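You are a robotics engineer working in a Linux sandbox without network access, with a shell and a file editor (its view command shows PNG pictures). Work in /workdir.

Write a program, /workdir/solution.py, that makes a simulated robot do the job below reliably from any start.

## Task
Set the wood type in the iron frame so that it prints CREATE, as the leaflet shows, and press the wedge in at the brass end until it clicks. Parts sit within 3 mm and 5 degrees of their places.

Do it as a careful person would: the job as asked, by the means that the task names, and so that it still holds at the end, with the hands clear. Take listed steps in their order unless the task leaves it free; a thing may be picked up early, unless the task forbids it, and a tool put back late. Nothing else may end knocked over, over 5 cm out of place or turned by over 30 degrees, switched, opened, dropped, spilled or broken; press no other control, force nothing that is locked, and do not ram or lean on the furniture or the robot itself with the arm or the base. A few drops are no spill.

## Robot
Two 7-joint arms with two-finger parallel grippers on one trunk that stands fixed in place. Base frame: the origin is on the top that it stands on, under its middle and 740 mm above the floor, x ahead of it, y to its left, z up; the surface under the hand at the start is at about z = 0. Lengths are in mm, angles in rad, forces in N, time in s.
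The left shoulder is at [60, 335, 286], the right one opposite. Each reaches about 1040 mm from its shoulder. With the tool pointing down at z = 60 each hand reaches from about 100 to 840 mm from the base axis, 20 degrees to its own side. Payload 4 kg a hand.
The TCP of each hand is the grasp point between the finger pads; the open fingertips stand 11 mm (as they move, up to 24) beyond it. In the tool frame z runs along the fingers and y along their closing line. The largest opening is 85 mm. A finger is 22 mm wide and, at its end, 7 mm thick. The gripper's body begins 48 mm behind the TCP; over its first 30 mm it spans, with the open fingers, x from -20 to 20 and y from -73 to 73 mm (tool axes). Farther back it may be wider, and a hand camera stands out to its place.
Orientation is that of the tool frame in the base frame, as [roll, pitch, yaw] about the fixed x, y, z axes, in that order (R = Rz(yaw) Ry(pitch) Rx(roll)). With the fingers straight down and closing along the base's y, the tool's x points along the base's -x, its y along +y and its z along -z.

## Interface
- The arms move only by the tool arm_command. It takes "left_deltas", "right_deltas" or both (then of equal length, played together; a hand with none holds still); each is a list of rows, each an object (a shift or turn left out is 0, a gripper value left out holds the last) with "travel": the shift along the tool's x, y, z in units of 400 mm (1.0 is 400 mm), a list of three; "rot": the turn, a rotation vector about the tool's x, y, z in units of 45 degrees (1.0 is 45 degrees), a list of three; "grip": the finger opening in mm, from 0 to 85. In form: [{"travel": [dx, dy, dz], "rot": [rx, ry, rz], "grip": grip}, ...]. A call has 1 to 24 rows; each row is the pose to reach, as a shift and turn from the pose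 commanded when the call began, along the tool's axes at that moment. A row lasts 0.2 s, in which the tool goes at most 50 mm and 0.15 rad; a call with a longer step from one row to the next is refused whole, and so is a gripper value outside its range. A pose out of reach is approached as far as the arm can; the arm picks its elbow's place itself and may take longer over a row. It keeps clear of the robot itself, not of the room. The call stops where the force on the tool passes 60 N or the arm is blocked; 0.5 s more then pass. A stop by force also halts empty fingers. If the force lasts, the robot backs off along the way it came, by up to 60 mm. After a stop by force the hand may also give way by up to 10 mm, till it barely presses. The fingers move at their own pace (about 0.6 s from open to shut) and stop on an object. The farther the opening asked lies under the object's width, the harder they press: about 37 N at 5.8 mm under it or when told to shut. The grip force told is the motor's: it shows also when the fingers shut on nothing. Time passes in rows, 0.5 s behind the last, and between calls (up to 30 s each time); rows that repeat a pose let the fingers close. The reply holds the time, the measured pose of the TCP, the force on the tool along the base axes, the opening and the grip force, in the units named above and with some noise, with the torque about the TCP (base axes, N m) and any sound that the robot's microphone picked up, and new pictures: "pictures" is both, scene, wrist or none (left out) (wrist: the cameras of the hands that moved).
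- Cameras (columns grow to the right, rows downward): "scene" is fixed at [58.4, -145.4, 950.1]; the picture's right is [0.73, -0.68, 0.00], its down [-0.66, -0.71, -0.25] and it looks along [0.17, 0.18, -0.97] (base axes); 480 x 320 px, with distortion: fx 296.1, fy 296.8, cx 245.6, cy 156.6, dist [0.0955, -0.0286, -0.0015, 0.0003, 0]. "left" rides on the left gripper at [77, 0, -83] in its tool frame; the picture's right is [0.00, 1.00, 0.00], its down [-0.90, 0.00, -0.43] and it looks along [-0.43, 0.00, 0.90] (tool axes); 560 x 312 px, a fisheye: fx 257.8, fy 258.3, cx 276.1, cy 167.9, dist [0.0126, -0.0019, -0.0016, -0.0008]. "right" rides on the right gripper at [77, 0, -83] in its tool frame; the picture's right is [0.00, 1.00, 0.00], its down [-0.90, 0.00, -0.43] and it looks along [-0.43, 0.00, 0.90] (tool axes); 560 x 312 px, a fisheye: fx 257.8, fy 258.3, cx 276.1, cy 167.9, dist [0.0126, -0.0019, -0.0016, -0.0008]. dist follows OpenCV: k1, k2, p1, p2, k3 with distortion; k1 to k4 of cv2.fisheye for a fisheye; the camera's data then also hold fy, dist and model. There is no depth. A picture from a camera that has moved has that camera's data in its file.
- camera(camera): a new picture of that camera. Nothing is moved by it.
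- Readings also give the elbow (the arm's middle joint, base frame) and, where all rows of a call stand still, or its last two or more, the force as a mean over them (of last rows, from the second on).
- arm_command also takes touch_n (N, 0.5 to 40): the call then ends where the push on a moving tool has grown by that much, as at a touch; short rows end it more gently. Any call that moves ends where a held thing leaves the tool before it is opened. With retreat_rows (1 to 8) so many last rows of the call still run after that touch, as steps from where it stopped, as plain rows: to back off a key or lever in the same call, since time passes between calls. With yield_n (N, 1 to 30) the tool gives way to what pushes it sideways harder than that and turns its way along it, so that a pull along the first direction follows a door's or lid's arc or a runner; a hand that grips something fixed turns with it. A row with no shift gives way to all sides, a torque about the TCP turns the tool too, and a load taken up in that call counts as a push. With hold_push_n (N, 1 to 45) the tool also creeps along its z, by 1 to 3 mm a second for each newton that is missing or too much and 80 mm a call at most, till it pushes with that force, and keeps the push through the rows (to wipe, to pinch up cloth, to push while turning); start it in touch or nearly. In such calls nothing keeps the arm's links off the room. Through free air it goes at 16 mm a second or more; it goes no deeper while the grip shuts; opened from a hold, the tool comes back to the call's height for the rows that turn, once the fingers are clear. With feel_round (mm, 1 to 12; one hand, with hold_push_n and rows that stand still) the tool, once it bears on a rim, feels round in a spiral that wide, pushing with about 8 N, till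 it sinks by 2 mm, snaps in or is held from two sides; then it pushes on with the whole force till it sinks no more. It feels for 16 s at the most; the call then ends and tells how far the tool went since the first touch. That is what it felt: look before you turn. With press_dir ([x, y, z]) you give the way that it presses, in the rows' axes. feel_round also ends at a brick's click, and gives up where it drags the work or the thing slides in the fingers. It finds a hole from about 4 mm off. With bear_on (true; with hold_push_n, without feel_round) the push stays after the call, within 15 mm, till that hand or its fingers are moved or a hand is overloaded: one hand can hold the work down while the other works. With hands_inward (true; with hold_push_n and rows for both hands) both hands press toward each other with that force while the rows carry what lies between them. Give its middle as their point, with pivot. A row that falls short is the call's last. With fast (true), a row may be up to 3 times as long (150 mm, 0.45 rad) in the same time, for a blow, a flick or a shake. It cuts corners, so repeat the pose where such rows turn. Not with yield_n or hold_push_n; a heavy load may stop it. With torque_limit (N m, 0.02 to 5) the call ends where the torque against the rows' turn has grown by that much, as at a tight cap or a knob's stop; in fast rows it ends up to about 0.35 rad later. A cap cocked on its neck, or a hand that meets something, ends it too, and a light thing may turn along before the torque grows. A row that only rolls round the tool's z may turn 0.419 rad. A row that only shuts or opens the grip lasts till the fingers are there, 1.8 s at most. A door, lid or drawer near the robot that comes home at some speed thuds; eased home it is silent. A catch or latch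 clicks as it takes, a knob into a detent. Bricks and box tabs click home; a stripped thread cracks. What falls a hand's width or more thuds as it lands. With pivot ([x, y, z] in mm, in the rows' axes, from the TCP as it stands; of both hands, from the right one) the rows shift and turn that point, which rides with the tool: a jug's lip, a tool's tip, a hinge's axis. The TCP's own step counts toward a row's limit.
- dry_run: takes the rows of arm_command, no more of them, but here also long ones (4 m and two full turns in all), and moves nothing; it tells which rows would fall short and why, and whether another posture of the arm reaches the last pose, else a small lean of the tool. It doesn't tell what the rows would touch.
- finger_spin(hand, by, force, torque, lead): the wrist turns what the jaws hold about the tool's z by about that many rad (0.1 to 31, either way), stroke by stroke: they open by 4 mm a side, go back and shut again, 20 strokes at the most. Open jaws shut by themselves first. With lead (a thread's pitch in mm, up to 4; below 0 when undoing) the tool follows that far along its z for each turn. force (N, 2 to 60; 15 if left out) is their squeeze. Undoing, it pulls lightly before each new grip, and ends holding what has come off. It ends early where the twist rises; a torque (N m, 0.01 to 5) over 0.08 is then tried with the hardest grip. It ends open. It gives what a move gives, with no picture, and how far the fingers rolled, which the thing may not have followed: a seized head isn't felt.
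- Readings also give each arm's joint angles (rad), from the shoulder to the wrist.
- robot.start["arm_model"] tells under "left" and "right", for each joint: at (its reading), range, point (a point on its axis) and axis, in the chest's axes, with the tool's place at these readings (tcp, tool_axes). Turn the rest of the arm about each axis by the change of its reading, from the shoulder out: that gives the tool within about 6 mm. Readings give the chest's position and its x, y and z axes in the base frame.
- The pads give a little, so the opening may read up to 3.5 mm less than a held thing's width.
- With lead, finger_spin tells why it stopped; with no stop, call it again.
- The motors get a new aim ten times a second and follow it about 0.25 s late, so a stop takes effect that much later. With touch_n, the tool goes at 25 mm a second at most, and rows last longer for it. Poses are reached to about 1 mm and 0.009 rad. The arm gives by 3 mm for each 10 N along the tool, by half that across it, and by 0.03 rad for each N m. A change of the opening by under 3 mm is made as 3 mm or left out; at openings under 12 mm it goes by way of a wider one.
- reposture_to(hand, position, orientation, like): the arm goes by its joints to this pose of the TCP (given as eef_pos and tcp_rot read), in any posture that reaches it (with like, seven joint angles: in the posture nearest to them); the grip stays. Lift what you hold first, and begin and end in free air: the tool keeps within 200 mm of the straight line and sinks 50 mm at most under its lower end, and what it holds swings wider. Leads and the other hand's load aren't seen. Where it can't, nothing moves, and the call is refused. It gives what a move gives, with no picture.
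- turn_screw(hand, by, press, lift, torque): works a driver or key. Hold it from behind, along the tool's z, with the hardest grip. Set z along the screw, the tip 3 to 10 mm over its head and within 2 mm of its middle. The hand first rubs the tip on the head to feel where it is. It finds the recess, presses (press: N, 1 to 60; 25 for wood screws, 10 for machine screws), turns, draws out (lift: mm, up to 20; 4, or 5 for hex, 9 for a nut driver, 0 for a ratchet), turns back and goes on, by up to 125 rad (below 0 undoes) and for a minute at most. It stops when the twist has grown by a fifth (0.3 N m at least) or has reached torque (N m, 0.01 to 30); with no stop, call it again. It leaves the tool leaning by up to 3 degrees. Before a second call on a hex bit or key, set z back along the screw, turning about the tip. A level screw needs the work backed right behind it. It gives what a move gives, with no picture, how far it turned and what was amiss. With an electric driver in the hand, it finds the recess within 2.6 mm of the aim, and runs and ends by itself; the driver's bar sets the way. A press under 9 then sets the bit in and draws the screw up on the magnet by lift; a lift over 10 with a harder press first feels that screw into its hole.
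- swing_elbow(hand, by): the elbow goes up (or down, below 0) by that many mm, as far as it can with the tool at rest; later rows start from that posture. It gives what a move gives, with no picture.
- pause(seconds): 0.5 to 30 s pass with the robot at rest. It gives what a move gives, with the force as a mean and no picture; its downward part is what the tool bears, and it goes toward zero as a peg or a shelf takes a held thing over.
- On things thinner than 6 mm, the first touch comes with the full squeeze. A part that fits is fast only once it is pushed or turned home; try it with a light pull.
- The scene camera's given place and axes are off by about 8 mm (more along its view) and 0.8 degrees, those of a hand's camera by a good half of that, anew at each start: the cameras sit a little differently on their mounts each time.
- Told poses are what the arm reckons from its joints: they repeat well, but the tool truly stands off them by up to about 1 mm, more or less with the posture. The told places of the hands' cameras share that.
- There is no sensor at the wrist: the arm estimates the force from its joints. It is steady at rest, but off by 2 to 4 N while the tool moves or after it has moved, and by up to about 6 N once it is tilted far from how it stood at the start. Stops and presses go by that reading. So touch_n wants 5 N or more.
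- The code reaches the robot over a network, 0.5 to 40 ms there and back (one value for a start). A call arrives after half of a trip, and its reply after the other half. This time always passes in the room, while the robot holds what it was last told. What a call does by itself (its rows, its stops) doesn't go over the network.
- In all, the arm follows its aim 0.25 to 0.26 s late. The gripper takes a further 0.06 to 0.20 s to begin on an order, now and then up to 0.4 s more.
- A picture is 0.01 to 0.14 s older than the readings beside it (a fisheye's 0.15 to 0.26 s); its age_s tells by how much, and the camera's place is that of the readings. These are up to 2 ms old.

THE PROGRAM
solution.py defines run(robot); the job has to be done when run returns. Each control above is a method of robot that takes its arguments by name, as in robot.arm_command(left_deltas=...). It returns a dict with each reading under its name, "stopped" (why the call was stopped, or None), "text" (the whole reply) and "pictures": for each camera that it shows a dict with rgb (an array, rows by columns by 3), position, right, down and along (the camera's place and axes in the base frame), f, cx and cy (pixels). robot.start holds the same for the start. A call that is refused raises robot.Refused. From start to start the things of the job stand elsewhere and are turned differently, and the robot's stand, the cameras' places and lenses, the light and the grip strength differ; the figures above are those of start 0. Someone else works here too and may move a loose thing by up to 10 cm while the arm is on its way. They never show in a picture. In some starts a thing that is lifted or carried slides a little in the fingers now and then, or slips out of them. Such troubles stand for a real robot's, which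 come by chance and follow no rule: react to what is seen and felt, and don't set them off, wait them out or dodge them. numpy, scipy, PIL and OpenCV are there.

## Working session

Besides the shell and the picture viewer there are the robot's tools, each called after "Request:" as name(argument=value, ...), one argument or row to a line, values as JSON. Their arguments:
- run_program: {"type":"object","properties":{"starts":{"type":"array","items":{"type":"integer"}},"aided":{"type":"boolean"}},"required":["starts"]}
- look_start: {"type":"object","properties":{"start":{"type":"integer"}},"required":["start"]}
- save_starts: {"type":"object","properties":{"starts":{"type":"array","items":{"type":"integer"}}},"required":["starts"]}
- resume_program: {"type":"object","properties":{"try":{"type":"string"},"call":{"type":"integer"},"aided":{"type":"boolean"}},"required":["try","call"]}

Start 0 reads:
time: 0.0
left_eef_pos: [428.9, 165.4, 319.9]
left_tcp_rot: [3.142, 0.0, 3.141]
left_wrist_force: [0.0, 0.0, 0.0]
left_torque: [0.0, 0.0, 0.0]
left_grip_width: 85.2
left_grasp_force: 0.0
left_joint angles: [-0.087, 0.3, -0.682, 1.534, 0.192, 1.375, 2.532]
left_elbow: [179.0, 347.0, 688.8]
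right_eef_pos: [425.9, -174.6, 274.0]
right_tcp_rot: [3.142, 0.0, 3.14]
right_wrist_force: [0.0, 0.0, 0.0]
right_torque: [0.0, 0.0, 0.0]
right_grip_width: 85.2
right_grasp_force: 0.2
right_joint angles: [-0.136, 0.328, -0.716, 1.663, 0.225, 1.236, 2.512]
right_elbow: [188.8, -355.1, 686.0]
chest position: [-0.2, -0.1, 285.8]
chest axes: [[1.0, 0.0004, 0.0], [-0.0004, 1.0, 0.0], [0.0, 0.0, 1.0]]
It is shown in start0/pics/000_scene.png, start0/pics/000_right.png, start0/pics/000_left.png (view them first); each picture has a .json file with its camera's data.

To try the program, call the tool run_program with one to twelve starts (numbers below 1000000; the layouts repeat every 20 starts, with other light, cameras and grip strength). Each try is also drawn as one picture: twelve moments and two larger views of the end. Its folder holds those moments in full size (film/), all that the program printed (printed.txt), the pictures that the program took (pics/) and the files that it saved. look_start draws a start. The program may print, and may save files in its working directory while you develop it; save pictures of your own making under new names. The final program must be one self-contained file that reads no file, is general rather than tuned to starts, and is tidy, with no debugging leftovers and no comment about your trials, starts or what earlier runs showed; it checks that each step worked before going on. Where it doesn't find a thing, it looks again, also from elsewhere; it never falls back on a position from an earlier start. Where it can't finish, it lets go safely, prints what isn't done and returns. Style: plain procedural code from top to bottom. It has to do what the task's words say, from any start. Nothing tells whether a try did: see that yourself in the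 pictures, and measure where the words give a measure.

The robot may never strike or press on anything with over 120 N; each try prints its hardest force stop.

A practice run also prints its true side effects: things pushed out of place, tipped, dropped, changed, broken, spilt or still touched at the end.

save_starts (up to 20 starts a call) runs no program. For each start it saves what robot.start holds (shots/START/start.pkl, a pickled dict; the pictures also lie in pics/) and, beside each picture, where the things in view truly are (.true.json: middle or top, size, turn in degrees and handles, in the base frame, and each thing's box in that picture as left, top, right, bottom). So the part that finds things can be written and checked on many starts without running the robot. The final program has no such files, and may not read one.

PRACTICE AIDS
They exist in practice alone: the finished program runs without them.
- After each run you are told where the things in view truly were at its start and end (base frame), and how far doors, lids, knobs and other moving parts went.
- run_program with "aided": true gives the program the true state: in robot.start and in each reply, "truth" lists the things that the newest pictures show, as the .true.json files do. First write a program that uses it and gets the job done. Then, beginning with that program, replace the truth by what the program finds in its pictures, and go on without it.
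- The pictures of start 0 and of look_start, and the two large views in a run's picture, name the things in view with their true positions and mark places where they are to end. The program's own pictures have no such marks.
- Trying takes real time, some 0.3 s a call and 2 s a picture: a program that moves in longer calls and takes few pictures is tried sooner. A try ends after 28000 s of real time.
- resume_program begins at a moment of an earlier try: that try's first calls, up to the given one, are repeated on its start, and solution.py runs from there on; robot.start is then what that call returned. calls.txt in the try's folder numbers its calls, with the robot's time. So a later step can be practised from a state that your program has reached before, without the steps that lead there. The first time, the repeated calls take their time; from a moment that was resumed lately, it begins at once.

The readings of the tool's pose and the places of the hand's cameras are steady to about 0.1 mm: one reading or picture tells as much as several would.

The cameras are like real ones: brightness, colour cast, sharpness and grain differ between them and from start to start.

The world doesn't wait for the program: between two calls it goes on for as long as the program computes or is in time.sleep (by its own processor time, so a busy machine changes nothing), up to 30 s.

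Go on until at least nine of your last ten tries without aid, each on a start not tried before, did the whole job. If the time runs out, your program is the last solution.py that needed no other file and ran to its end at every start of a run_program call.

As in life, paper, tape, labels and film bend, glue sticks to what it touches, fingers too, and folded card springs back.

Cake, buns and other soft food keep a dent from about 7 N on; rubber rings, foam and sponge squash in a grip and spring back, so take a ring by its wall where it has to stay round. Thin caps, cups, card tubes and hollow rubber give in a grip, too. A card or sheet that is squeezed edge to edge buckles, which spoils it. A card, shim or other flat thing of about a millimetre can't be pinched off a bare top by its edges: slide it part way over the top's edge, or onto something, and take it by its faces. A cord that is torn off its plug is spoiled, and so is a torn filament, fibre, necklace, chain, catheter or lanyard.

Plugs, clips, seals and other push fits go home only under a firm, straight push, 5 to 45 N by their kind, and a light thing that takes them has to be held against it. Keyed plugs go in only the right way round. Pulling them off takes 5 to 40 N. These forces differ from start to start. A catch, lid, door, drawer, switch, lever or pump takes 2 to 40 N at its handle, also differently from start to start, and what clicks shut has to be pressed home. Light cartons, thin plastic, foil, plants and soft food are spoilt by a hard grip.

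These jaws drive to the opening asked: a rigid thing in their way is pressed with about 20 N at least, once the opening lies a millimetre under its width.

```bash
cd /workdir; ls -laR . | head -50; cat start0/pics/*.json; nproc; python3 -c "import cv2, scipy, numpy; print(cv2.__version__, scipy.__version__, numpy.__version__)"; pip list 2>/dev/null
```

```text
.:
total 16
drwxr-xr-x  4 agent agent 4096 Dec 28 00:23 .
drwxr-xr-x 22 root  root  4096 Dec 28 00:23 ..
drwxr-xr-x  2 agent agent 4096 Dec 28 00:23 pics
drwxr-xr-x  3 agent agent 4096 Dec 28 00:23 start0

./pics:
total 8
drwxr-xr-x 2 agent agent 4096 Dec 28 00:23 .
drwxr-xr-x 4 agent agent 4096 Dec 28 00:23 ..

./start0:
total 12
drwxr-xr-x 3 agent agent 4096 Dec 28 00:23 .
drwxr-xr-x 4 agent agent 4096 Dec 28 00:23 ..
drwxr-xr-x 2 agent agent 4096 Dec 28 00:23 pics

./start0/pics:
total 816
drwxr-xr-x 2 agent agent   4096 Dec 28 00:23 .
drwxr-xr-x 3 agent agent   4096 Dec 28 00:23 ..
-rw-r--r-- 1 agent agent    271 Jan  1  1970 000_left.json
-rw-r--r-- 1 agent agent 291156 Jan  1  1970 000_left.png
-rw-r--r-- 1 agent agent    273 Jan  1  1970 000_right.json
-rw-r--r-- 1 agent agent 256704 Jan  1  1970 000_right.png
-rw-r--r-- 1 agent agent    274 Jan  1  1970 000_scene.json
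-rw-r--r-- 1 agent agent 259369 Jan  1  1970 000_scene.png
{"position": [351.9, 166.2, 403.0], "right": [0.0014, 1.0, 0.0004], "down": [0.9023, -0.0014, 0.4312], "along": [0.4312, -0.0003, -0.9023], "f": 257.8, "cx": 276.1, "cy": 167.9, "fy": 258.3, "dist": [0.0126, -0.0019, -0.0016, -0.0008], "model": "fisheye", "age_s": 0.171}{"position": [348.3, -174.2, 357.0], "right": [0.0015, 1.0, -0.0005], "down": [0.9023, -0.0012, 0.4311], "along": [0.4311, -0.0011, -0.9023], "f": 257.8, "cx": 276.1, "cy": 167.9, "fy": 258.3, "dist": [0.0126, -0.0019, -0.0016, -0.0008], "model": "fisheye", "age_s": 0.238}{"position": [58.4, -145.4, 950.1], "right": [0.7286, -0.6849, 0.0], "down": [-0.6633, -0.7057, -0.2491], "along": [0.1706, 0.1815, -0.9685], "f": 296.1, "cx": 245.6, "cy": 156.6, "fy": 296.8, "dist": [0.0955, -0.0286, -0.0015, 0.0003, 0], "model": "radial", "age_s": 0.113}2
4.12.0 1.16.1 2.3.5
```

View /workdir/start0/pics/000_scene.png

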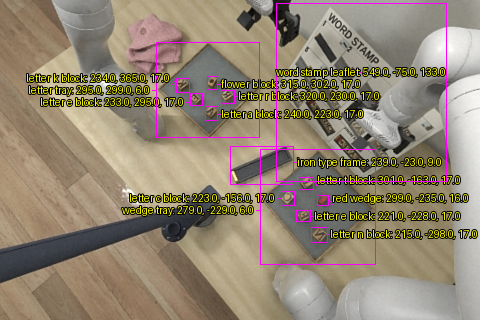

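View /workdir/start0/pics/000_right.png

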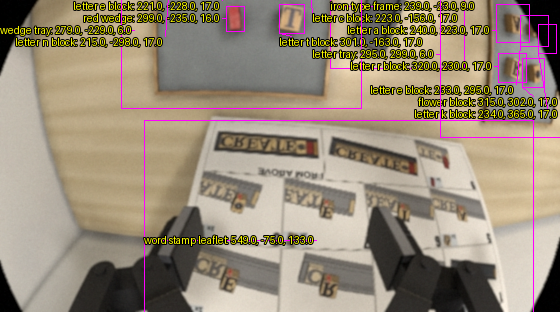

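View /workdir/start0/pics/000_left.png

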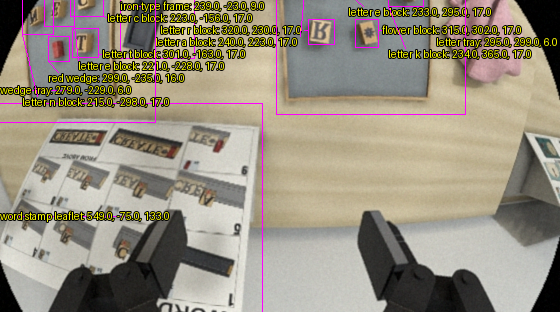

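Request:
save_starts(
  starts=[0,1,2,3,4,5,6,7,8,9,10,11,12,13,14,15,16,17,18,19],
)

```text
shots/0: start.pkl, pics/000_scene.true.json, pics/000_right.true.json, pics/000_left.true.json
shots/1: start.pkl, pics/000_scene.true.json, pics/000_right.true.json, pics/000_left.true.json
shots/2: start.pkl, pics/000_scene.true.json, pics/000_right.true.json, pics/000_left.true.json
shots/3: start.pkl, pics/000_scene.true.json, pics/000_right.true.json, pics/000_left.true.json
shots/4: start.pkl, pics/000_scene.true.json, pics/000_right.true.json, pics/000_left.true.json
shots/5: start.pkl, pics/000_scene.true.json, pics/000_right.true.json, pics/000_left.true.json
shots/6: start.pkl, pics/000_scene.true.json, pics/000_right.true.json, pics/000_left.true.json
shots/7: start.pkl, pics/000_scene.true.json, pics/000_right.true.json, pics/000_left.true.json
shots/8: start.pkl, pics/000_scene.true.json, pics/000_right.true.json, pics/000_left.true.json
shots/9: start.pkl, pics/000_scene.true.json, pics/000_right.true.json, pics/000_left.true.json
shots/10: start.pkl, pics/000_scene.true.json, pics/000_right.true.json, pics/000_left.true.json
shots/11: start.pkl, pics/000_scene.true.json, pics/000_right.true.json, pics/000_left.true.json
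shots/12: start.pkl, pics/000_scene.true.json, pics/000_right.true.json, pics/000_left.true.json
shots/13: start.pkl, pics/000_scene.true.json, pics/000_right.true.json, pics/000_left.true.json
shots/14: start.pkl, pics/000_scene.true.json, pics/000_right.true.json, pics/000_left.true.json
shots/15: start.pkl, pics/000_scene.true.json, pics/000_right.true.json, pics/000_left.true.json
shots/16: start.pkl, pics/000_scene.true.json, pics/000_right.true.json, pics/000_left.true.json
shots/17: start.pkl, pics/000_scene.true.json, pics/000_right.true.json, pics/000_left.true.json
shots/18: start.pkl, pics/000_scene.true.json, pics/000_right.true.json, pics/000_left.true.json
shots/19: start.pkl, pics/000_scene.true.json, pics/000_right.true.json, pics/000_left.true.json
```

```bash
cd /workdir; ls shots/0 shots/0/pics; cat shots/0/pics/000_scene.true.json; echo; python3 -c "
import pickle
d=pickle.load(open('shots/0/start.pkl','rb'))
for k,v in d.items():
    if k=='pictures':
        for c,p in v.items(): print(c,{a:(b if a!='rgb' else b.shape) for a,b in p.items()})
    else: print(k,repr(v))
"
```

```text
shots/0:
pics
start.pkl

shots/0/pics:
000_left.json
000_left.png
000_left.true.json
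000_right.json
000_right.png
000_right.true.json
000_scene.json
000_scene.png
000_scene.true.json
{"time_s": 0.0, "things": [{"name": "iron type frame", "centre": [239.0, -23.0, 9.0], "size": [198.0, 50.0, 18.0], "yaw": -20.0, "tilt": 0, "foot_top_z": [0.0, 18.0], "box": [230, 146, 293, 184]}, {"name": "letter c block", "centre": [223.0, -156.0, 17.0], "size": [24.0, 32.0, 23.0], "yaw": -87.0, "tilt": 0, "foot_top_z": [6.0, 29.0], "box": [281, 191, 294, 205]}, {"name": "letter r block", "centre": [320.0, 230.0, 17.0], "size": [26.0, 32.0, 23.0], "yaw": -96.0, "tilt": 0, "foot_top_z": [6.0, 29.0], "box": [221, 90, 234, 103]}, {"name": "letter e block", "centre": [233.0, 295.0, 17.0], "size": [22.0, 32.0, 23.0], "yaw": 4.0, "tilt": 0, "foot_top_z": [6.0, 29.0], "box": [190, 93, 202, 105]}, {"name": "letter a block", "centre": [240.0, 223.0, 17.0], "size": [27.0, 32.0, 23.0], "yaw": -82.0, "tilt": 0, "foot_top_z": [6.0, 29.0], "box": [205, 106, 217, 120]}, {"name": "letter t block", "centre": [301.0, -163.0, 17.0], "size": [24.0, 32.0, 23.0], "yaw": 79.0, "tilt": 0, "foot_top_z": [6.0, 29.0], "box": [299, 177, 313, 189]}, {"name": "letter e block", "centre": [221.0, -228.0, 17.0], "size": [22.0, 32.0, 23.0], "yaw": -105.0, "tilt": 0, "foot_top_z": [6.0, 29.0], "box": [296, 210, 310, 221]}, {"name": "flower block", "centre": [315.0, 302.0, 17.0], "size": [20.0, 32.0, 23.0], "yaw": -71.0, "tilt": 0, "foot_top_z": [6.0, 29.0], "box": [207, 76, 217, 89]}, {"name": "red wedge", "centre": [299.0, -235.0, 16.0], "size": [14.0, 31.0, 21.0], "yaw": -85.0, "tilt": 0, "foot_top_z": [6.0, 27.0], "box": [317, 195, 328, 205]}, {"name": "word stamp leaflet", "centre": [549.0, -75.0, 133.0], "size": [420.0, 193.0, 265.0], "yaw": -95.0, "tilt": 0, "foot_top_z": [0.0, 265.0], "box": [276, 3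, 446, 181]}, {"name": "wedge tray", "centre": [279.0, -229.0, 6.0], "size": [250.0, 250.0, 11.0], "yaw": -93.0, "tilt": 0, "foot_top_z": [0.0, 11.0], "box": [260, 149, 375, 264]}, {"name": "letter n block", "centre": [215.0, -298.0, 17.0], "size": [29.0, 32.0, 23.0], "yaw": -84.0, "tilt": 0, "foot_top_z": [6.0, 29.0], "box": [311, 227, 327, 242]}, {"name": "letter tray", "centre": [295.0, 299.0, 6.0], "size": [250.0, 250.0, 11.0], "yaw": -86.0, "tilt": 0, "foot_top_z": [0.0, 11.0], "box": [156, 42, 259, 137]}, {"name": "letter k block", "centre": [234.0, 365.0, 17.0], "size": [28.0, 32.0, 23.0], "yaw": -93.0, "tilt": 0, "foot_top_z": [6.0, 29.0], "box": [176, 78, 189, 92]}]}
stopped None
text 'time: 0.0\nleft_eef_pos: [428.9, 165.4, 319.9]\nleft_tcp_rot: [3.142, 0.0, 3.141]\nleft_wrist_force: [0.0, 0.0, 0.0]\nleft_torque: [0.0, 0.0, 0.0]\nleft_grip_width: 85.2\nleft_grasp_force: 0.0\nleft_joint angles: [-0.087, 0.3, -0.682, 1.534, 0.192, 1.375, 2.532]\nleft_elbow: [179.0, 347.0, 688.8]\nright_eef_pos: [425.9, -174.6, 274.0]\nright_tcp_rot: [3.142, 0.0, 3.14]\nright_wrist_force: [0.0, 0.0, 0.0]\nright_torque: [0.0, 0.0, 0.0]\nright_grip_width: 85.2\nright_grasp_force: 0.2\nright_joint angles: [-0.136, 0.328, -0.716, 1.663, 0.225, 1.236, 2.512]\nright_elbow: [188.8, -355.1, 686.0]\nchest position: [-0.2, -0.1, 285.8]\nchest axes: [[1.0, 0.0004, 0.0], [-0.0004, 1.0, 0.0], [0.0, 0.0, 1.0]]'
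time 0.0
left_eef_pos [428.9, 165.4, 319.9]
left_tcp_rot [3.142, 0.0, 3.141]
left_wrist_force [0.0, 0.0, 0.0]
left_torque [0.0, 0.0, 0.0]
left_grip_width 85.2
left_grasp_force 0.0
left_joint angles [-0.087, 0.3, -0.682, 1.534, 0.192, 1.375, 2.532]
left_elbow [179.0, 347.0, 688.8]
right_eef_pos [425.9, -174.6, 274.0]
right_tcp_rot [3.142, 0.0, 3.14]
right_wrist_force [0.0, 0.0, 0.0]
right_torque [0.0, 0.0, 0.0]
right_grip_width 85.2
right_grasp_force 0.2
right_joint angles [-0.136, 0.328, -0.716, 1.663, 0.225, 1.236, 2.512]
right_elbow [188.8, -355.1, 686.0]
chest position [-0.2, -0.1, 285.8]
chest axes [[1.0, 0.0004, 0.0], [-0.0004, 1.0, 0.0], [0.0, 0.0, 1.0]]
scene {'position': array([  58.4, -145.4,  950.1]), 'right': array([ 0.7286, -0.6849,  0.    ]), 'down': array([-0.6633, -0.7057, -0.2491]), 'along': array([ 0.1706,  0.1815, -0.9685]), 'f': 296.1, 'cx': 245.6, 'cy': 156.6, 'fy': 296.8, 'dist': array([ 0.0955, -0.0286, -0.0015,  0.0003,  0.    ]), 'model': 'radial', 'age_s': 0.113, 'rgb': (320, 480, 3)}
right {'position': array([ 348.3, -174.2,  357. ]), 'right': array([ 1.5e-03,  1.0e+00, -5.0e-04]), 'down': array([ 0.9023, -0.0012,  0.4311]), 'along': array([ 0.4311, -0.0011, -0.9023]), 'f': 257.8, 'cx': 276.1, 'cy': 167.9, 'fy': 258.3, 'dist': array([ 0.0126, -0.0019, -0.0016, -0.0008]), 'model': 'fisheye', 'age_s': 0.238, 'rgb': (312, 560, 3)}
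left {'position': array([351.9, 166.2, 403. ]), 'right': array([1.4e-03, 1.0e+00, 4.0e-04]), 'down': array([ 0.9023, -0.0014,  0.4312]), 'along': array([ 4.312e-01, -3.000e-04, -9.023e-01]), 'f': 257.8, 'cx': 276.1, 'cy': 167.9, 'fy': 258.3, 'dist': array([ 0.0126, -0.0019, -0.0016, -0.0008]), 'model': 'fisheye', 'age_s': 0.171, 'rgb': (312, 560, 3)}
arm_model {'left': {'at': [-0.08779, 0.29985, -0.6819, 1.53327, 0.19129, 1.37584, 2.53335], 'range': [[-3.05433, 3.05433], [-2.19911, 2.19911], [-3.05433, 3.05433], [0.03491, 2.53073], [-3.05433, 3.05433], [-2.04204, 2.04204], [-3.05433, 3.05433]], 'point': [[60.0, 330.0, -128.3], [59.5, 335.4, 0.0], [120.9, 347.2, 201.0], [179.4, 347.3, 403.2], [343.7, 225.1, 364.1], [428.8, 165.5, 343.6], [428.8, 165.3, 176.2]], 'axis': [[0.0, 0.0, -1.0], [-0.0878, 0.9961, 0.0], [0.2943, 0.0259, 0.9554], [0.5317, 0.8262, -0.1862], [0.8046, -0.5614, -0.1933], [0.5723, 0.8201, 0.0004], [0.0005, 0.0001, -1.0]], 'slides': [False, False, False, False, False, False, False], 'tcp': [428.9, 165.3, 34.1], 'tool_axes': [[-1.0, 0.001, -0.0005], [0.001, 1.0, 0.0001], [0.0005, 0.0001, -1.0]]}, 'right': {'at': [-0.13648, 0.3276, -0.71646, 1.6633, 0.22585, 1.23552, 2.5117], 'range': [[-3.05433, 3.05433], [-2.19911, 2.19911], [-3.05433, 3.05433], [0.03491, 2.53073], [-3.05433, 3.05433], [-2.04204, 2.04204], [-3.05433, 3.05433]], 'point': [[60.0, -330.0, -128.3], [59.3, -335.3, 0.0], [125.5, -350.8, 199.2], [189.3, -354.8, 399.8], [345.2, -233.7, 332.5], [426.0, -174.8, 297.7], [425.9, -174.7, 130.2]], 'axis': [[0.0, 0.0, 1.0], [0.136, 0.9907, 0.0], [-0.3188, 0.0438, -0.9468], [-0.5134, 0.8317, 0.2113], [-0.7639, -0.5551, 0.3291], [-0.5879, 0.8089, -0.0002], [-0.0001, 0.0002, 1.0]], 'slides': [False, False, False, False, False, False, False], 'tcp': [425.9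, -174.7, -11.8], 'tool_axes': [[-1.0, 0.0014, -0.0001], [0.0014, 1.0, -0.0002], [0.0001, -0.0002, -1.0]]}}
```

```bash
cd /workdir; mkdir -p tmp; python3 -c "
import cv2,numpy as np
for g in range(2):
    ims=[cv2.imread(f'shots/{i}/pics/000_scene.png') for i in range(g*12,min(20,g*12+12))]
    while len(ims)%4: ims.append(ims[0]*0)
    cv2.imwrite(f'tmp/sc{g}.png',np.vstack([np.hstack(ims[r:r+4]) for r in range(0,len(ims),4)]))
im=cv2.imread('shots/0/pics/000_right.png')
cv2.imwrite('tmp/a.png',cv2.resize(im[::-1,::-1],None,fx=3,fy=3,interpolation=cv2.INTER_CUBIC))
"
```

```text
(no output)
```

View /workdir/tmp/sc0.png

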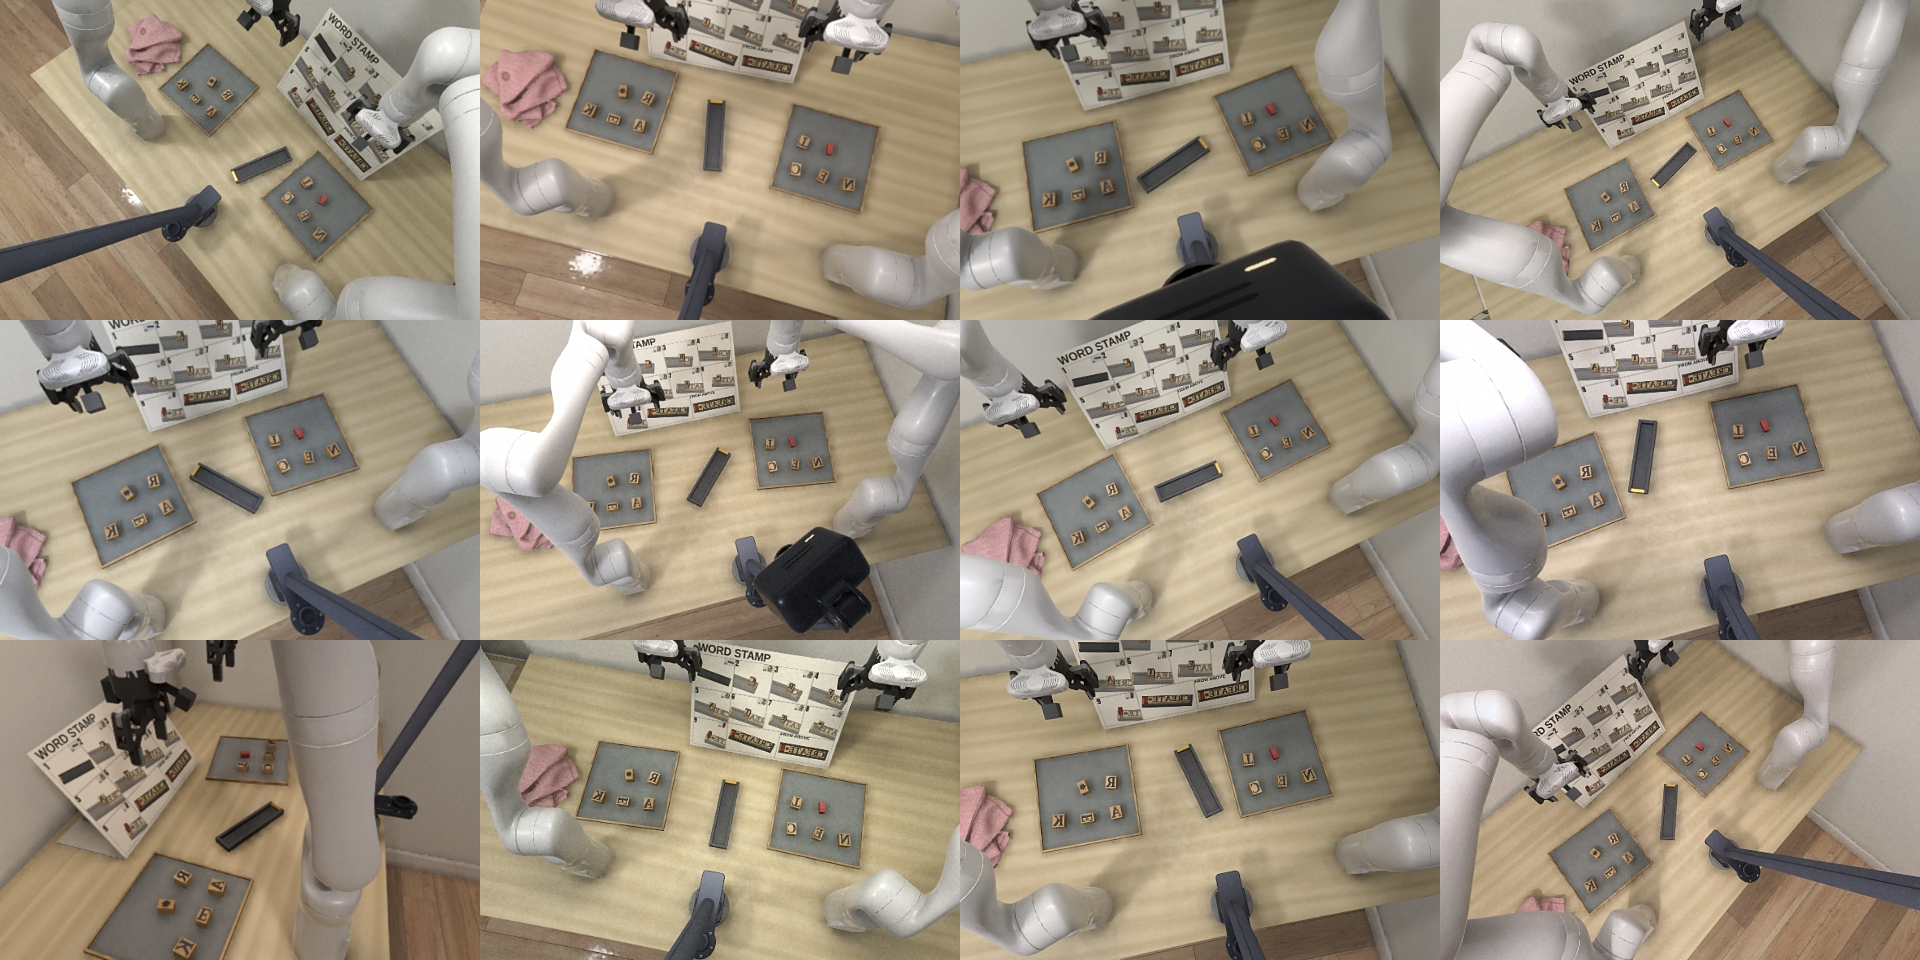

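View /workdir/tmp/a.png

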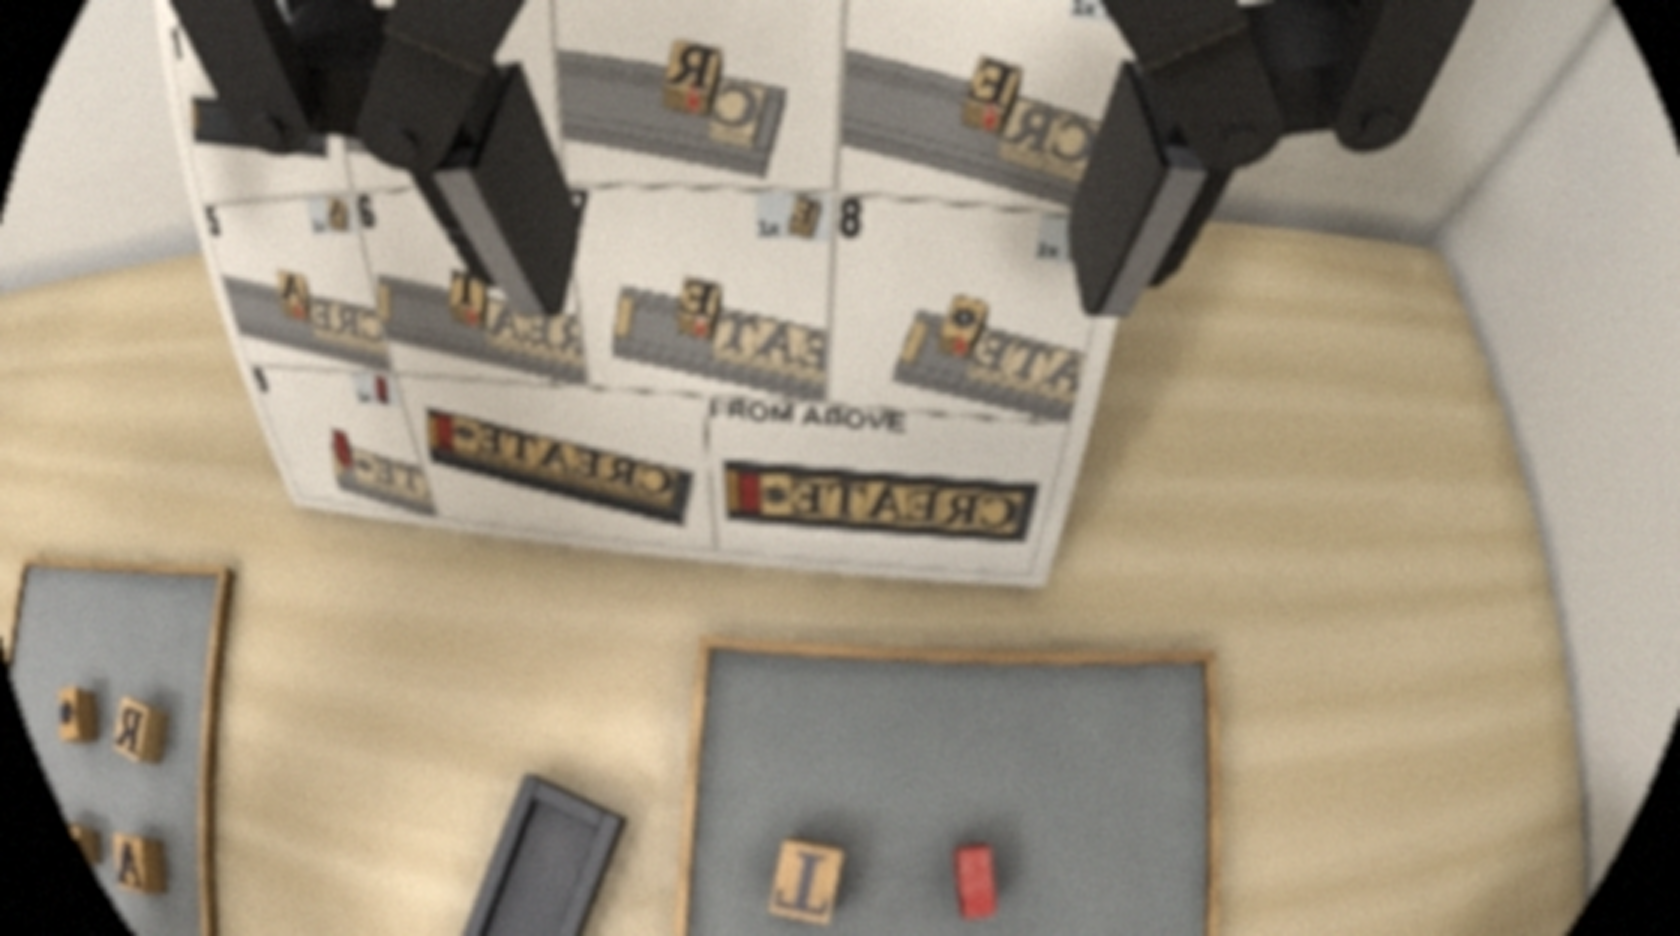

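```bash
cd /workdir; python3 -c "
import json,pickle
from collections import defaultdict
D=defaultdict(list)
for i in range(20):
    T={}
    for c in ['scene','left','right']:
        for t in json.load(open(f'shots/{i}/pics/000_{c}.true.json'))['things']:
            n=t['name']
            if n=='letter e block': n+= 'L' if t['centre'][1]>0 else 'R'
            T[n]=t
    for n,t in T.items(): D[n].append((i,t))
    d=pickle.load(open(f'shots/{i}/start.pkl','rb'))
    print(i,d['left_eef_pos'],d['right_eef_pos'],d['left_tcp_rot'],d['right_tcp_rot'],d['chest position'], [ (c,p['rgb'].shape,p['f'],p.get('model')) for c,p in d['pictures'].items()], d['pictures']['scene']['position'])
for n,l in D.items():
    print(n,l[0][1]['size'], set(tuple(t['size']) for i,t in l), set(tuple(t['foot_top_z']) for i,t in l))
    print('   ',' '.join(f\"{i}:({t['centre'][0]:.0f},{t['centre'][1]:.0f},{t['yaw']:.0f})\" for i,t in l))
"
```

```text
0 [428.9, 165.4, 319.9] [425.9, -174.6, 274.0] [3.142, 0.0, 3.141] [3.142, 0.0, 3.14] [-0.2, -0.1, 285.8] [('scene', (320, 480, 3), 296.1, 'radial'), ('right', (312, 560, 3), 257.8, 'fisheye'), ('left', (312, 560, 3), 257.8, 'fisheye')] [  58.4 -145.4  950.1]
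1 [407.7, 211.7, 312.7] [439.2, -135.8, 342.2] [-3.14, 0.0, 3.14] [-3.141, 0.0, 3.141] [-0.1, -0.1, 285.7] [('scene', (320, 480, 3), 364.6, 'radial'), ('right', (312, 560, 3), 257.8, 'fisheye'), ('left', (312, 560, 3), 257.8, 'fisheye')] [ 63.1 -18.8 993.3]
2 [441.8, 127.2, 274.3] [522.4, -386.0, 289.8] [3.141, 0.0, 3.142] [-3.142, 0.0, -3.14] [-0.1, -0.1, 285.7] [('scene', (320, 480, 3), 391.8, 'radial'), ('right', (312, 560, 3), 257.8, 'fisheye'), ('left', (312, 560, 3), 257.8, 'fisheye')] [-8.930e+01 -5.000e-01  9.997e+02]
3 [503.4, 205.7, 244.6] [479.8, -254.2, 346.4] [-3.14, 0.002, -3.14] [-3.142, 0.0, 3.142] [-0.1, 0.1, 285.8] [('scene', (320, 480, 3), 271.5, 'radial'), ('right', (312, 560, 3), 257.8, 'fisheye'), ('left', (312, 560, 3), 257.8, 'fisheye')] [ 33.2  99.  993.8]
4 [408.4, 211.7, 341.4] [428.8, -165.4, 287.9] [-3.141, -0.002, 3.14] [-3.142, -0.002, 3.14] [0.1, -0.0, 285.8] [('scene', (320, 480, 3), 365.5, 'radial'), ('right', (312, 560, 3), 257.8, 'fisheye'), ('left', (312, 560, 3), 257.8, 'fisheye')] [-40.3 121.1 913.5]
5 [414.5, 199.4, 317.8] [428.0, -168.3, 297.3] [3.141, 0.0, 3.14] [-3.142, 0.0, 3.142] [-0.1, -0.1, 285.9] [('scene', (320, 480, 3), 427.6, 'radial'), ('right', (312, 560, 3), 257.8, 'fisheye'), ('left', (312, 560, 3), 257.8, 'fisheye')] [-146.4  113.6 1275.3]
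6 [506.8, 318.1, 265.6] [435.2, -147.9, 290.8] [3.141, 0.002, -3.14] [3.141, 0.0, -3.141] [0.2, -0.1, 285.8] [('scene', (320, 480, 3), 344.5, 'radial'), ('right', (312, 560, 3), 257.8, 'fisheye'), ('left', (312, 560, 3), 257.8, 'fisheye')] [ 48.4 127.3 981.3]
7 [479.2, 338.6, 302.3] [441.0, -129.4, 277.5] [-3.142, 0.002, 3.142] [3.141, 0.0, 3.142] [0.1, -0.0, 285.9] [('scene', (320, 480, 3), 376.5, 'radial'), ('right', (312, 560, 3), 257.8, 'fisheye'), ('left', (312, 560, 3), 257.8, 'fisheye')] [ 34.4  57.7 955.6]
8 [411.2, 205.5, 309.0] [365.5, -89.9, 346.9] [-3.141, 0.0, -3.141] [-3.141, 0.0, 3.141] [0.2, -0.1, 285.7] [('scene', (320, 480, 3), 354.4, 'radial'), ('right', (312, 560, 3), 257.8, 'fisheye'), ('left', (312, 560, 3), 257.8, 'fisheye')] [ 88.8 688.2 653.3]
9 [509.3, 190.6, 240.6] [476.7, -262.5, 295.5] [3.142, 0.0, -3.14] [-3.14, 0.002, 3.142] [-0.1, 0.0, 285.7] [('scene', (320, 480, 3), 350.2, 'radial'), ('right', (312, 560, 3), 257.8, 'fisheye'), ('left', (312, 560, 3), 257.8, 'fisheye')] [-49.3 -52.2 950.2]
10 [478.8, 255.5, 249.5] [440.1, -134.1, 285.0] [-3.141, 0.0, -3.142] [3.142, 0.002, 3.142] [0.1, 0.1, 285.8] [('scene', (320, 480, 3), 374.1, 'radial'), ('right', (312, 560, 3), 257.8, 'fisheye'), ('left', (312, 560, 3), 257.8, 'fisheye')] [ 61.3  55.8 958.2]
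11 [421.3, 184.6, 271.9] [500.4, -212.3, 293.3] [3.138, 0.002, -3.14] [3.142, 0.002, 3.141] [0.0, 0.0, 285.8] [('scene', (320, 480, 3), 278.2, 'radial'), ('right', (312, 560, 3), 257.8, 'fisheye'), ('left', (312, 560, 3), 257.8, 'fisheye')] [ 22.5 148.6 961.9]
12 [428.3, 167.3, 268.2] [435.4, -148.5, 329.4] [-3.142, 0.0, -3.14] [3.141, 0.002, 3.141] [-0.1, -0.1, 285.8] [('scene', (320, 480, 3), 336.0, 'radial'), ('right', (312, 560, 3), 257.8, 'fisheye'), ('left', (312, 560, 3), 257.8, 'fisheye')] [  90.6 -263.9  900.1]
13 [428.9, 166.7, 253.9] [425.4, -174.9, 347.9] [-3.141, 0.0, -3.14] [3.141, 0.002, 3.14] [-0.0, -0.1, 285.8] [('scene', (320, 480, 3), 309.9, 'radial'), ('right', (312, 560, 3), 257.8, 'fisheye'), ('left', (312, 560, 3), 257.8, 'fisheye')] [-46.7 217.1 919.3]
14 [430.8, 160.9, 258.2] [430.1, -161.4, 274.0] [-3.142, 0.0, 3.142] [-3.141, -0.002, -3.138] [-0.0, -0.0, 285.8] [('scene', (320, 480, 3), 314.6, 'radial'), ('right', (312, 560, 3), 257.8, 'fisheye'), ('left', (312, 560, 3), 257.8, 'fisheye')] [  40.4 -181.4  935.4]
15 [496.6, 221.6, 249.0] [496.6, -219.8, 297.4] [3.141, 0.002, -3.141] [-3.14, 0.002, -3.138] [0.0, -0.1, 285.8] [('scene', (320, 480, 3), 359.3, 'radial'), ('right', (312, 560, 3), 257.8, 'fisheye'), ('left', (312, 560, 3), 257.8, 'fisheye')] [-64.6 -19.5 947.6]
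16 [506.2, 334.9, 287.6] [440.2, -132.7, 282.3] [3.14, 0.0, -3.14] [3.14, 0.0, -3.14] [0.1, 0.1, 285.7] [('scene', (320, 480, 3), 398.2, 'radial'), ('right', (312, 560, 3), 257.8, 'fisheye'), ('left', (312, 560, 3), 257.8, 'fisheye')] [ -53.7 -217.6 1290. ]
17 [369.0, 73.3, 345.6] [454.7, -298.7, 286.2] [3.141, 0.0, 3.142] [3.14, 0.002, 3.138] [-0.0, 0.1, 285.8] [('scene', (320, 480, 3), 289.6, 'radial'), ('right', (312, 560, 3), 257.8, 'fisheye'), ('left', (312, 560, 3), 257.8, 'fisheye')] [ 68.3  14.5 976.3]
18 [408.3, 211.6, 312.1] [427.5, -169.8, 291.3] [-3.141, 0.0, 3.141] [3.142, 0.002, 3.14] [0.0, 0.1, 285.7] [('scene', (320, 480, 3), 304.3, 'radial'), ('right', (312, 560, 3), 257.8, 'fisheye'), ('left', (312, 560, 3), 257.8, 'fisheye')] [118.8 -39.8 952.4]
19 [498.0, 217.8, 268.7] [490.1, -234.9, 278.6] [-3.142, 0.0, 3.141] [3.141, 0.0, -3.142] [0.0, 0.2, 285.8] [('scene', (320, 480, 3), 278.2, 'radial'), ('right', (312, 560, 3), 257.8, 'fisheye'), ('left', (312, 560, 3), 257.8, 'fisheye')] [ 64.   61.2 986.2]
iron type frame [198.0, 50.0, 18.0] {(198.0, 50.0, 18.0)} {(0.0, 18.0)}
    0:(239,-23,-20) 1:(305,68,-169) 2:(228,1,110) 3:(288,13,-75) 4:(278,43,-142) 5:(307,49,138) 6:(292,65,88) 7:(372,108,-20) 8:(260,60,59) 9:(253,11,-180) 10:(321,20,-166) 11:(237,19,130) 12:(211,48,19) 13:(265,5,-137) 14:(279,19,-49) 15:(285,29,-22) 16:(287,76,138) 17:(270,-3,28) 18:(322,91,11) 19:(216,15,69)
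letter c block [24.0, 32.0, 23.0] {(24.0, 32.0, 23.0)} {(6.0, 29.0)}
    0:(223,-156,-87) 1:(265,-168,-86) 2:(215,-226,-77) 3:(245,-171,-87) 4:(272,-120,-88) 5:(287,-153,-92) 6:(268,-176,-82) 7:(295,-143,-87) 8:(271,-182,-76) 9:(241,-178,-85) 10:(269,-121,-82) 11:(244,-162,-85) 12:(232,-152,-79) 13:(229,-161,-83) 14:(240,-162,-82) 15:(214,-152,-84) 16:(291,-153,-94) 17:(242,-188,-82) 18:(297,-142,-86) 19:(241,-174,-93)
letter r block [26.0, 32.0, 23.0] {(26.0, 32.0, 23.0)} {(6.0, 29.0)}
    0:(320,230,-96) 1:(356,270,-102) 2:(293,179,-101) 3:(306,208,-102) 4:(364,211,-95) 5:(351,277,-106) 6:(360,275,-95) 7:(362,258,-92) 8:(359,266,-104) 9:(314,231,-97) 10:(355,241,-101) 11:(304,216,-107) 12:(308,184,-104) 13:(314,217,-94) 14:(294,223,-104) 15:(292,188,-110) 16:(351,235,-99) 17:(318,148,-99) 18:(340,230,-102) 19:(300,230,-105)
letter e blockL [22.0, 32.0, 23.0] {(22.0, 32.0, 23.0)} {(6.0, 29.0)}
    0:(233,295,4) 1:(276,343,-2) 2:(212,250,-1) 3:(227,281,-2) 4:(276,274,5) 5:(277,355,-6) 6:(273,337,5) 7:(271,317,8) 8:(281,341,-4) 9:(229,296,3) 10:(274,312,-1) 11:(232,296,-7) 12:(231,260,-4) 13:(226,279,6) 14:(217,299,-4) 15:(223,271,-10) 16:(268,303,1) 17:(235,216,1) 18:(260,302,-2) 19:(224,306,-5)
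letter a block [27.0, 32.0, 23.0] {(27.0, 32.0, 23.0)} {(6.0, 29.0)}
    0:(240,223,-82) 1:(276,271,-88) 2:(213,178,-87) 3:(226,209,-88) 4:(284,203,-81) 5:(271,284,-92) 6:(281,266,-81) 7:(283,246,-78) 8:(279,269,-90) 9:(234,224,-83) 10:(275,240,-87) 11:(225,224,-93) 12:(228,188,-90) 13:(235,208,-80) 14:(214,227,-90) 15:(213,200,-96) 16:(271,231,-85) 17:(238,144,-85) 18:(260,230,-88) 19:(221,234,-91)
letter t block [24.0, 32.0, 23.0] {(24.0, 32.0, 23.0)} {(6.0, 29.0)}
    0:(301,-163,79) 1:(343,-172,80) 2:(293,-219,89) 3:(323,-176,79) 4:(350,-128,78) 5:(364,-166,74) 6:(346,-176,84) 7:(373,-148,79) 8:(348,-173,90) 9:(319,-182,81) 10:(347,-119,84) 11:(322,-165,81) 12:(310,-148,87) 13:(307,-161,83) 14:(318,-161,84) 15:(292,-153,82) 16:(368,-169,72) 17:(320,-188,84) 18:(375,-147,80) 19:(318,-188,73)
letter e blockR [22.0, 32.0, 23.0] {(22.0, 32.0, 23.0)} {(6.0, 29.0)}
    0:(221,-228,-105) 1:(265,-240,-104) 2:(225,-297,-95) 3:(244,-243,-105) 4:(268,-192,-106) 5:(279,-225,-110) 6:(272,-248,-100) 7:(294,-215,-105) 8:(283,-253,-94) 9:(241,-250,-103) 10:(274,-192,-100) 11:(245,-234,-103) 12:(240,-224,-97) 13:(232,-233,-101) 14:(245,-234,-100) 15:(216,-224,-102) 16:(280,-224,-112) 17:(246,-260,-100) 18:(296,-214,-104) 19:(232,-245,-111)
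flower block [20.0, 32.0, 23.0] {(20.0, 32.0, 23.0)} {(6.0, 29.0)}
    0:(315,302,-71) 1:(358,342,-77) 2:(294,251,-76) 3:(309,280,-77) 4:(358,283,-70) 5:(359,348,-81) 6:(354,346,-70) 7:(352,330,-67) 8:(363,338,-79) 9:(310,303,-72) 10:(356,313,-76) 11:(314,287,-82) 12:(313,256,-79) 13:(307,289,-69) 14:(299,295,-79) 15:(305,259,-85) 16:(350,307,-74) 17:(317,220,-74) 18:(342,302,-77) 19:(306,301,-80)
red wedge [14.0, 31.0, 21.0] {(14.0, 31.0, 21.0)} {(6.0, 27.0)}
    0:(299,-235,-85) 1:(342,-244,-84) 2:(303,-290,-75) 3:(322,-248,-85) 4:(346,-200,-86) 5:(356,-238,-90) 6:(350,-248,-80) 7:(372,-220,-85) 8:(361,-244,-74) 9:(319,-254,-83) 10:(352,-191,-80) 11:(323,-237,-83) 12:(318,-219,-77) 13:(310,-233,-81) 14:(323,-233,-80) 15:(294,-225,-82) 16:(357,-240,-92) 17:(324,-259,-80) 18:(374,-219,-84) 19:(308,-260,-91)
word stamp leaflet [420.0, 193.0, 265.0] {(420.0, 193.0, 265.0)} {(0.0, 265.0)}
    0:(549,-75,-95) 1:(592,105,-87) 2:(545,-11,-89) 3:(564,-26,-91) 4:(605,-34,-92) 5:(611,103,-90) 6:(584,39,-90) 7:(612,17,-89) 8:(603,26,-92) 9:(546,-52,-90) 10:(611,35,-89) 11:(566,6,-89) 12:(561,-13,-90) 13:(543,46,-88) 14:(555,42,-87) 15:(565,24,-89) 16:(613,79,-90) 17:(551,-1,-91) 18:(613,10,-89) 19:(556,4,-89)
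wedge tray [250.0, 250.0, 11.0] {(250.0, 250.0, 11.0)} {(0.0, 11.0)}
    0:(279,-229,-93) 1:(323,-240,-92) 2:(283,-289,-83) 3:(302,-244,-93) 4:(326,-194,-94) 5:(337,-231,-98) 6:(330,-244,-88) 7:(352,-215,-93) 8:(340,-243,-82) 9:(299,-249,-91) 10:(332,-188,-88) 11:(304,-233,-91) 12:(298,-217,-85) 13:(290,-230,-89) 14:(303,-230,-88) 15:(274,-222,-90) 16:(338,-233,-100) 17:(304,-256,-88) 18:(354,-214,-92) 19:(289,-253,-99)
letter n block [29.0, 32.0, 23.0] {(29.0, 32.0, 23.0)} {(6.0, 29.0)}
    0:(215,-298,-84) 1:(260,-310,-83) 2:(231,-367,-74) 3:(239,-313,-84) 4:(261,-261,-85) 5:(267,-294,-89) 6:(272,-318,-79) 7:(289,-285,-84) 8:(291,-323,-73) 9:(238,-320,-82) 10:(275,-262,-79) 11:(243,-304,-82) 12:(244,-294,-76) 13:(231,-303,-80) 14:(245,-304,-79) 15:(215,-294,-81) 16:(266,-293,-91) 17:(246,-330,-79) 18:(292,-284,-83) 19:(219,-314,-90)
letter tray [250.0, 250.0, 11.0] {(250.0, 250.0, 11.0)} {(0.0, 11.0)}
    0:(295,299,-86) 1:(338,341,-92) 2:(274,249,-91) 3:(289,278,-92) 4:(338,279,-85) 5:(339,349,-96) 6:(334,343,-85) 7:(333,325,-82) 8:(343,337,-94) 9:(290,299,-87) 10:(336,312,-91) 11:(293,288,-97) 12:(293,255,-94) 13:(287,285,-84) 14:(279,294,-94) 15:(284,261,-100) 16:(330,305,-89) 17:(297,217,-89) 18:(322,300,-92) 19:(286,301,-95)
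letter k block [28.0, 32.0, 23.0] {(28.0, 32.0, 23.0)} {(6.0, 29.0)}
    0:(234,365,-93) 1:(284,413,-99) 2:(219,320,-98) 3:(236,351,-99) 4:(277,345,-92) 5:(291,424,-103) 6:(272,407,-92) 7:(268,387,-89) 8:(291,411,-101) 9:(231,366,-94) 10:(281,382,-98) 11:(247,365,-104) 12:(242,329,-101) 13:(225,349,-91) 14:(228,368,-101) 15:(241,339,-107) 16:(272,374,-96) 17:(240,287,-96) 18:(268,372,-99) 19:(236,375,-102)Traceback (most recent call last):
  File "<string>", line 16, in <module>
    print(n,l[0][1]['size'], set(tuple(t['size']) for i,t in l), set(tuple(t['foot_top_z']) for i,t in l))
            ~~~~~~~^^^^^^^^
KeyError: 'size'
```

Request:
look_start(
  start=1,
)

```text
time: 0.0
left_eef_pos: [407.7, 211.7, 312.7]
left_tcp_rot: [-3.14, 0.0, 3.14]
left_wrist_force: [0.0, 0.0, 0.0]
left_torque: [0.0, 0.0, 0.0]
left_grip_width: 85.3
left_grasp_force: 0.1
left_joint angles: [-0.6, 0.4, -1.297, 1.651, 0.391, 1.391, 2.395]
left_elbow: [185.2, 427.1, 676.1]
right_eef_pos: [439.2, -135.8, 342.2]
right_tcp_rot: [-3.141, 0.0, 3.141]
right_wrist_force: [0.0, 0.0, 0.0]
right_torque: [0.0, 0.0, 0.0]
right_grip_width: 85.3
right_grasp_force: 0.0
right_joint angles: [-0.002, 0.347, -0.688, 1.403, 0.218, 1.468, 2.464]
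right_elbow: [200.2, -336.9, 683.0]
chest position: [-0.1, -0.1, 285.7]
chest axes: [[1.0, 0.0, 0.0], [0.0, 1.0, 0.0], [0.0, 0.0, 1.0]]
pictures: runs/002_start1/pics/000_scene.png, runs/002_start1/pics/000_right.png, runs/002_start1/pics/000_left.png
```

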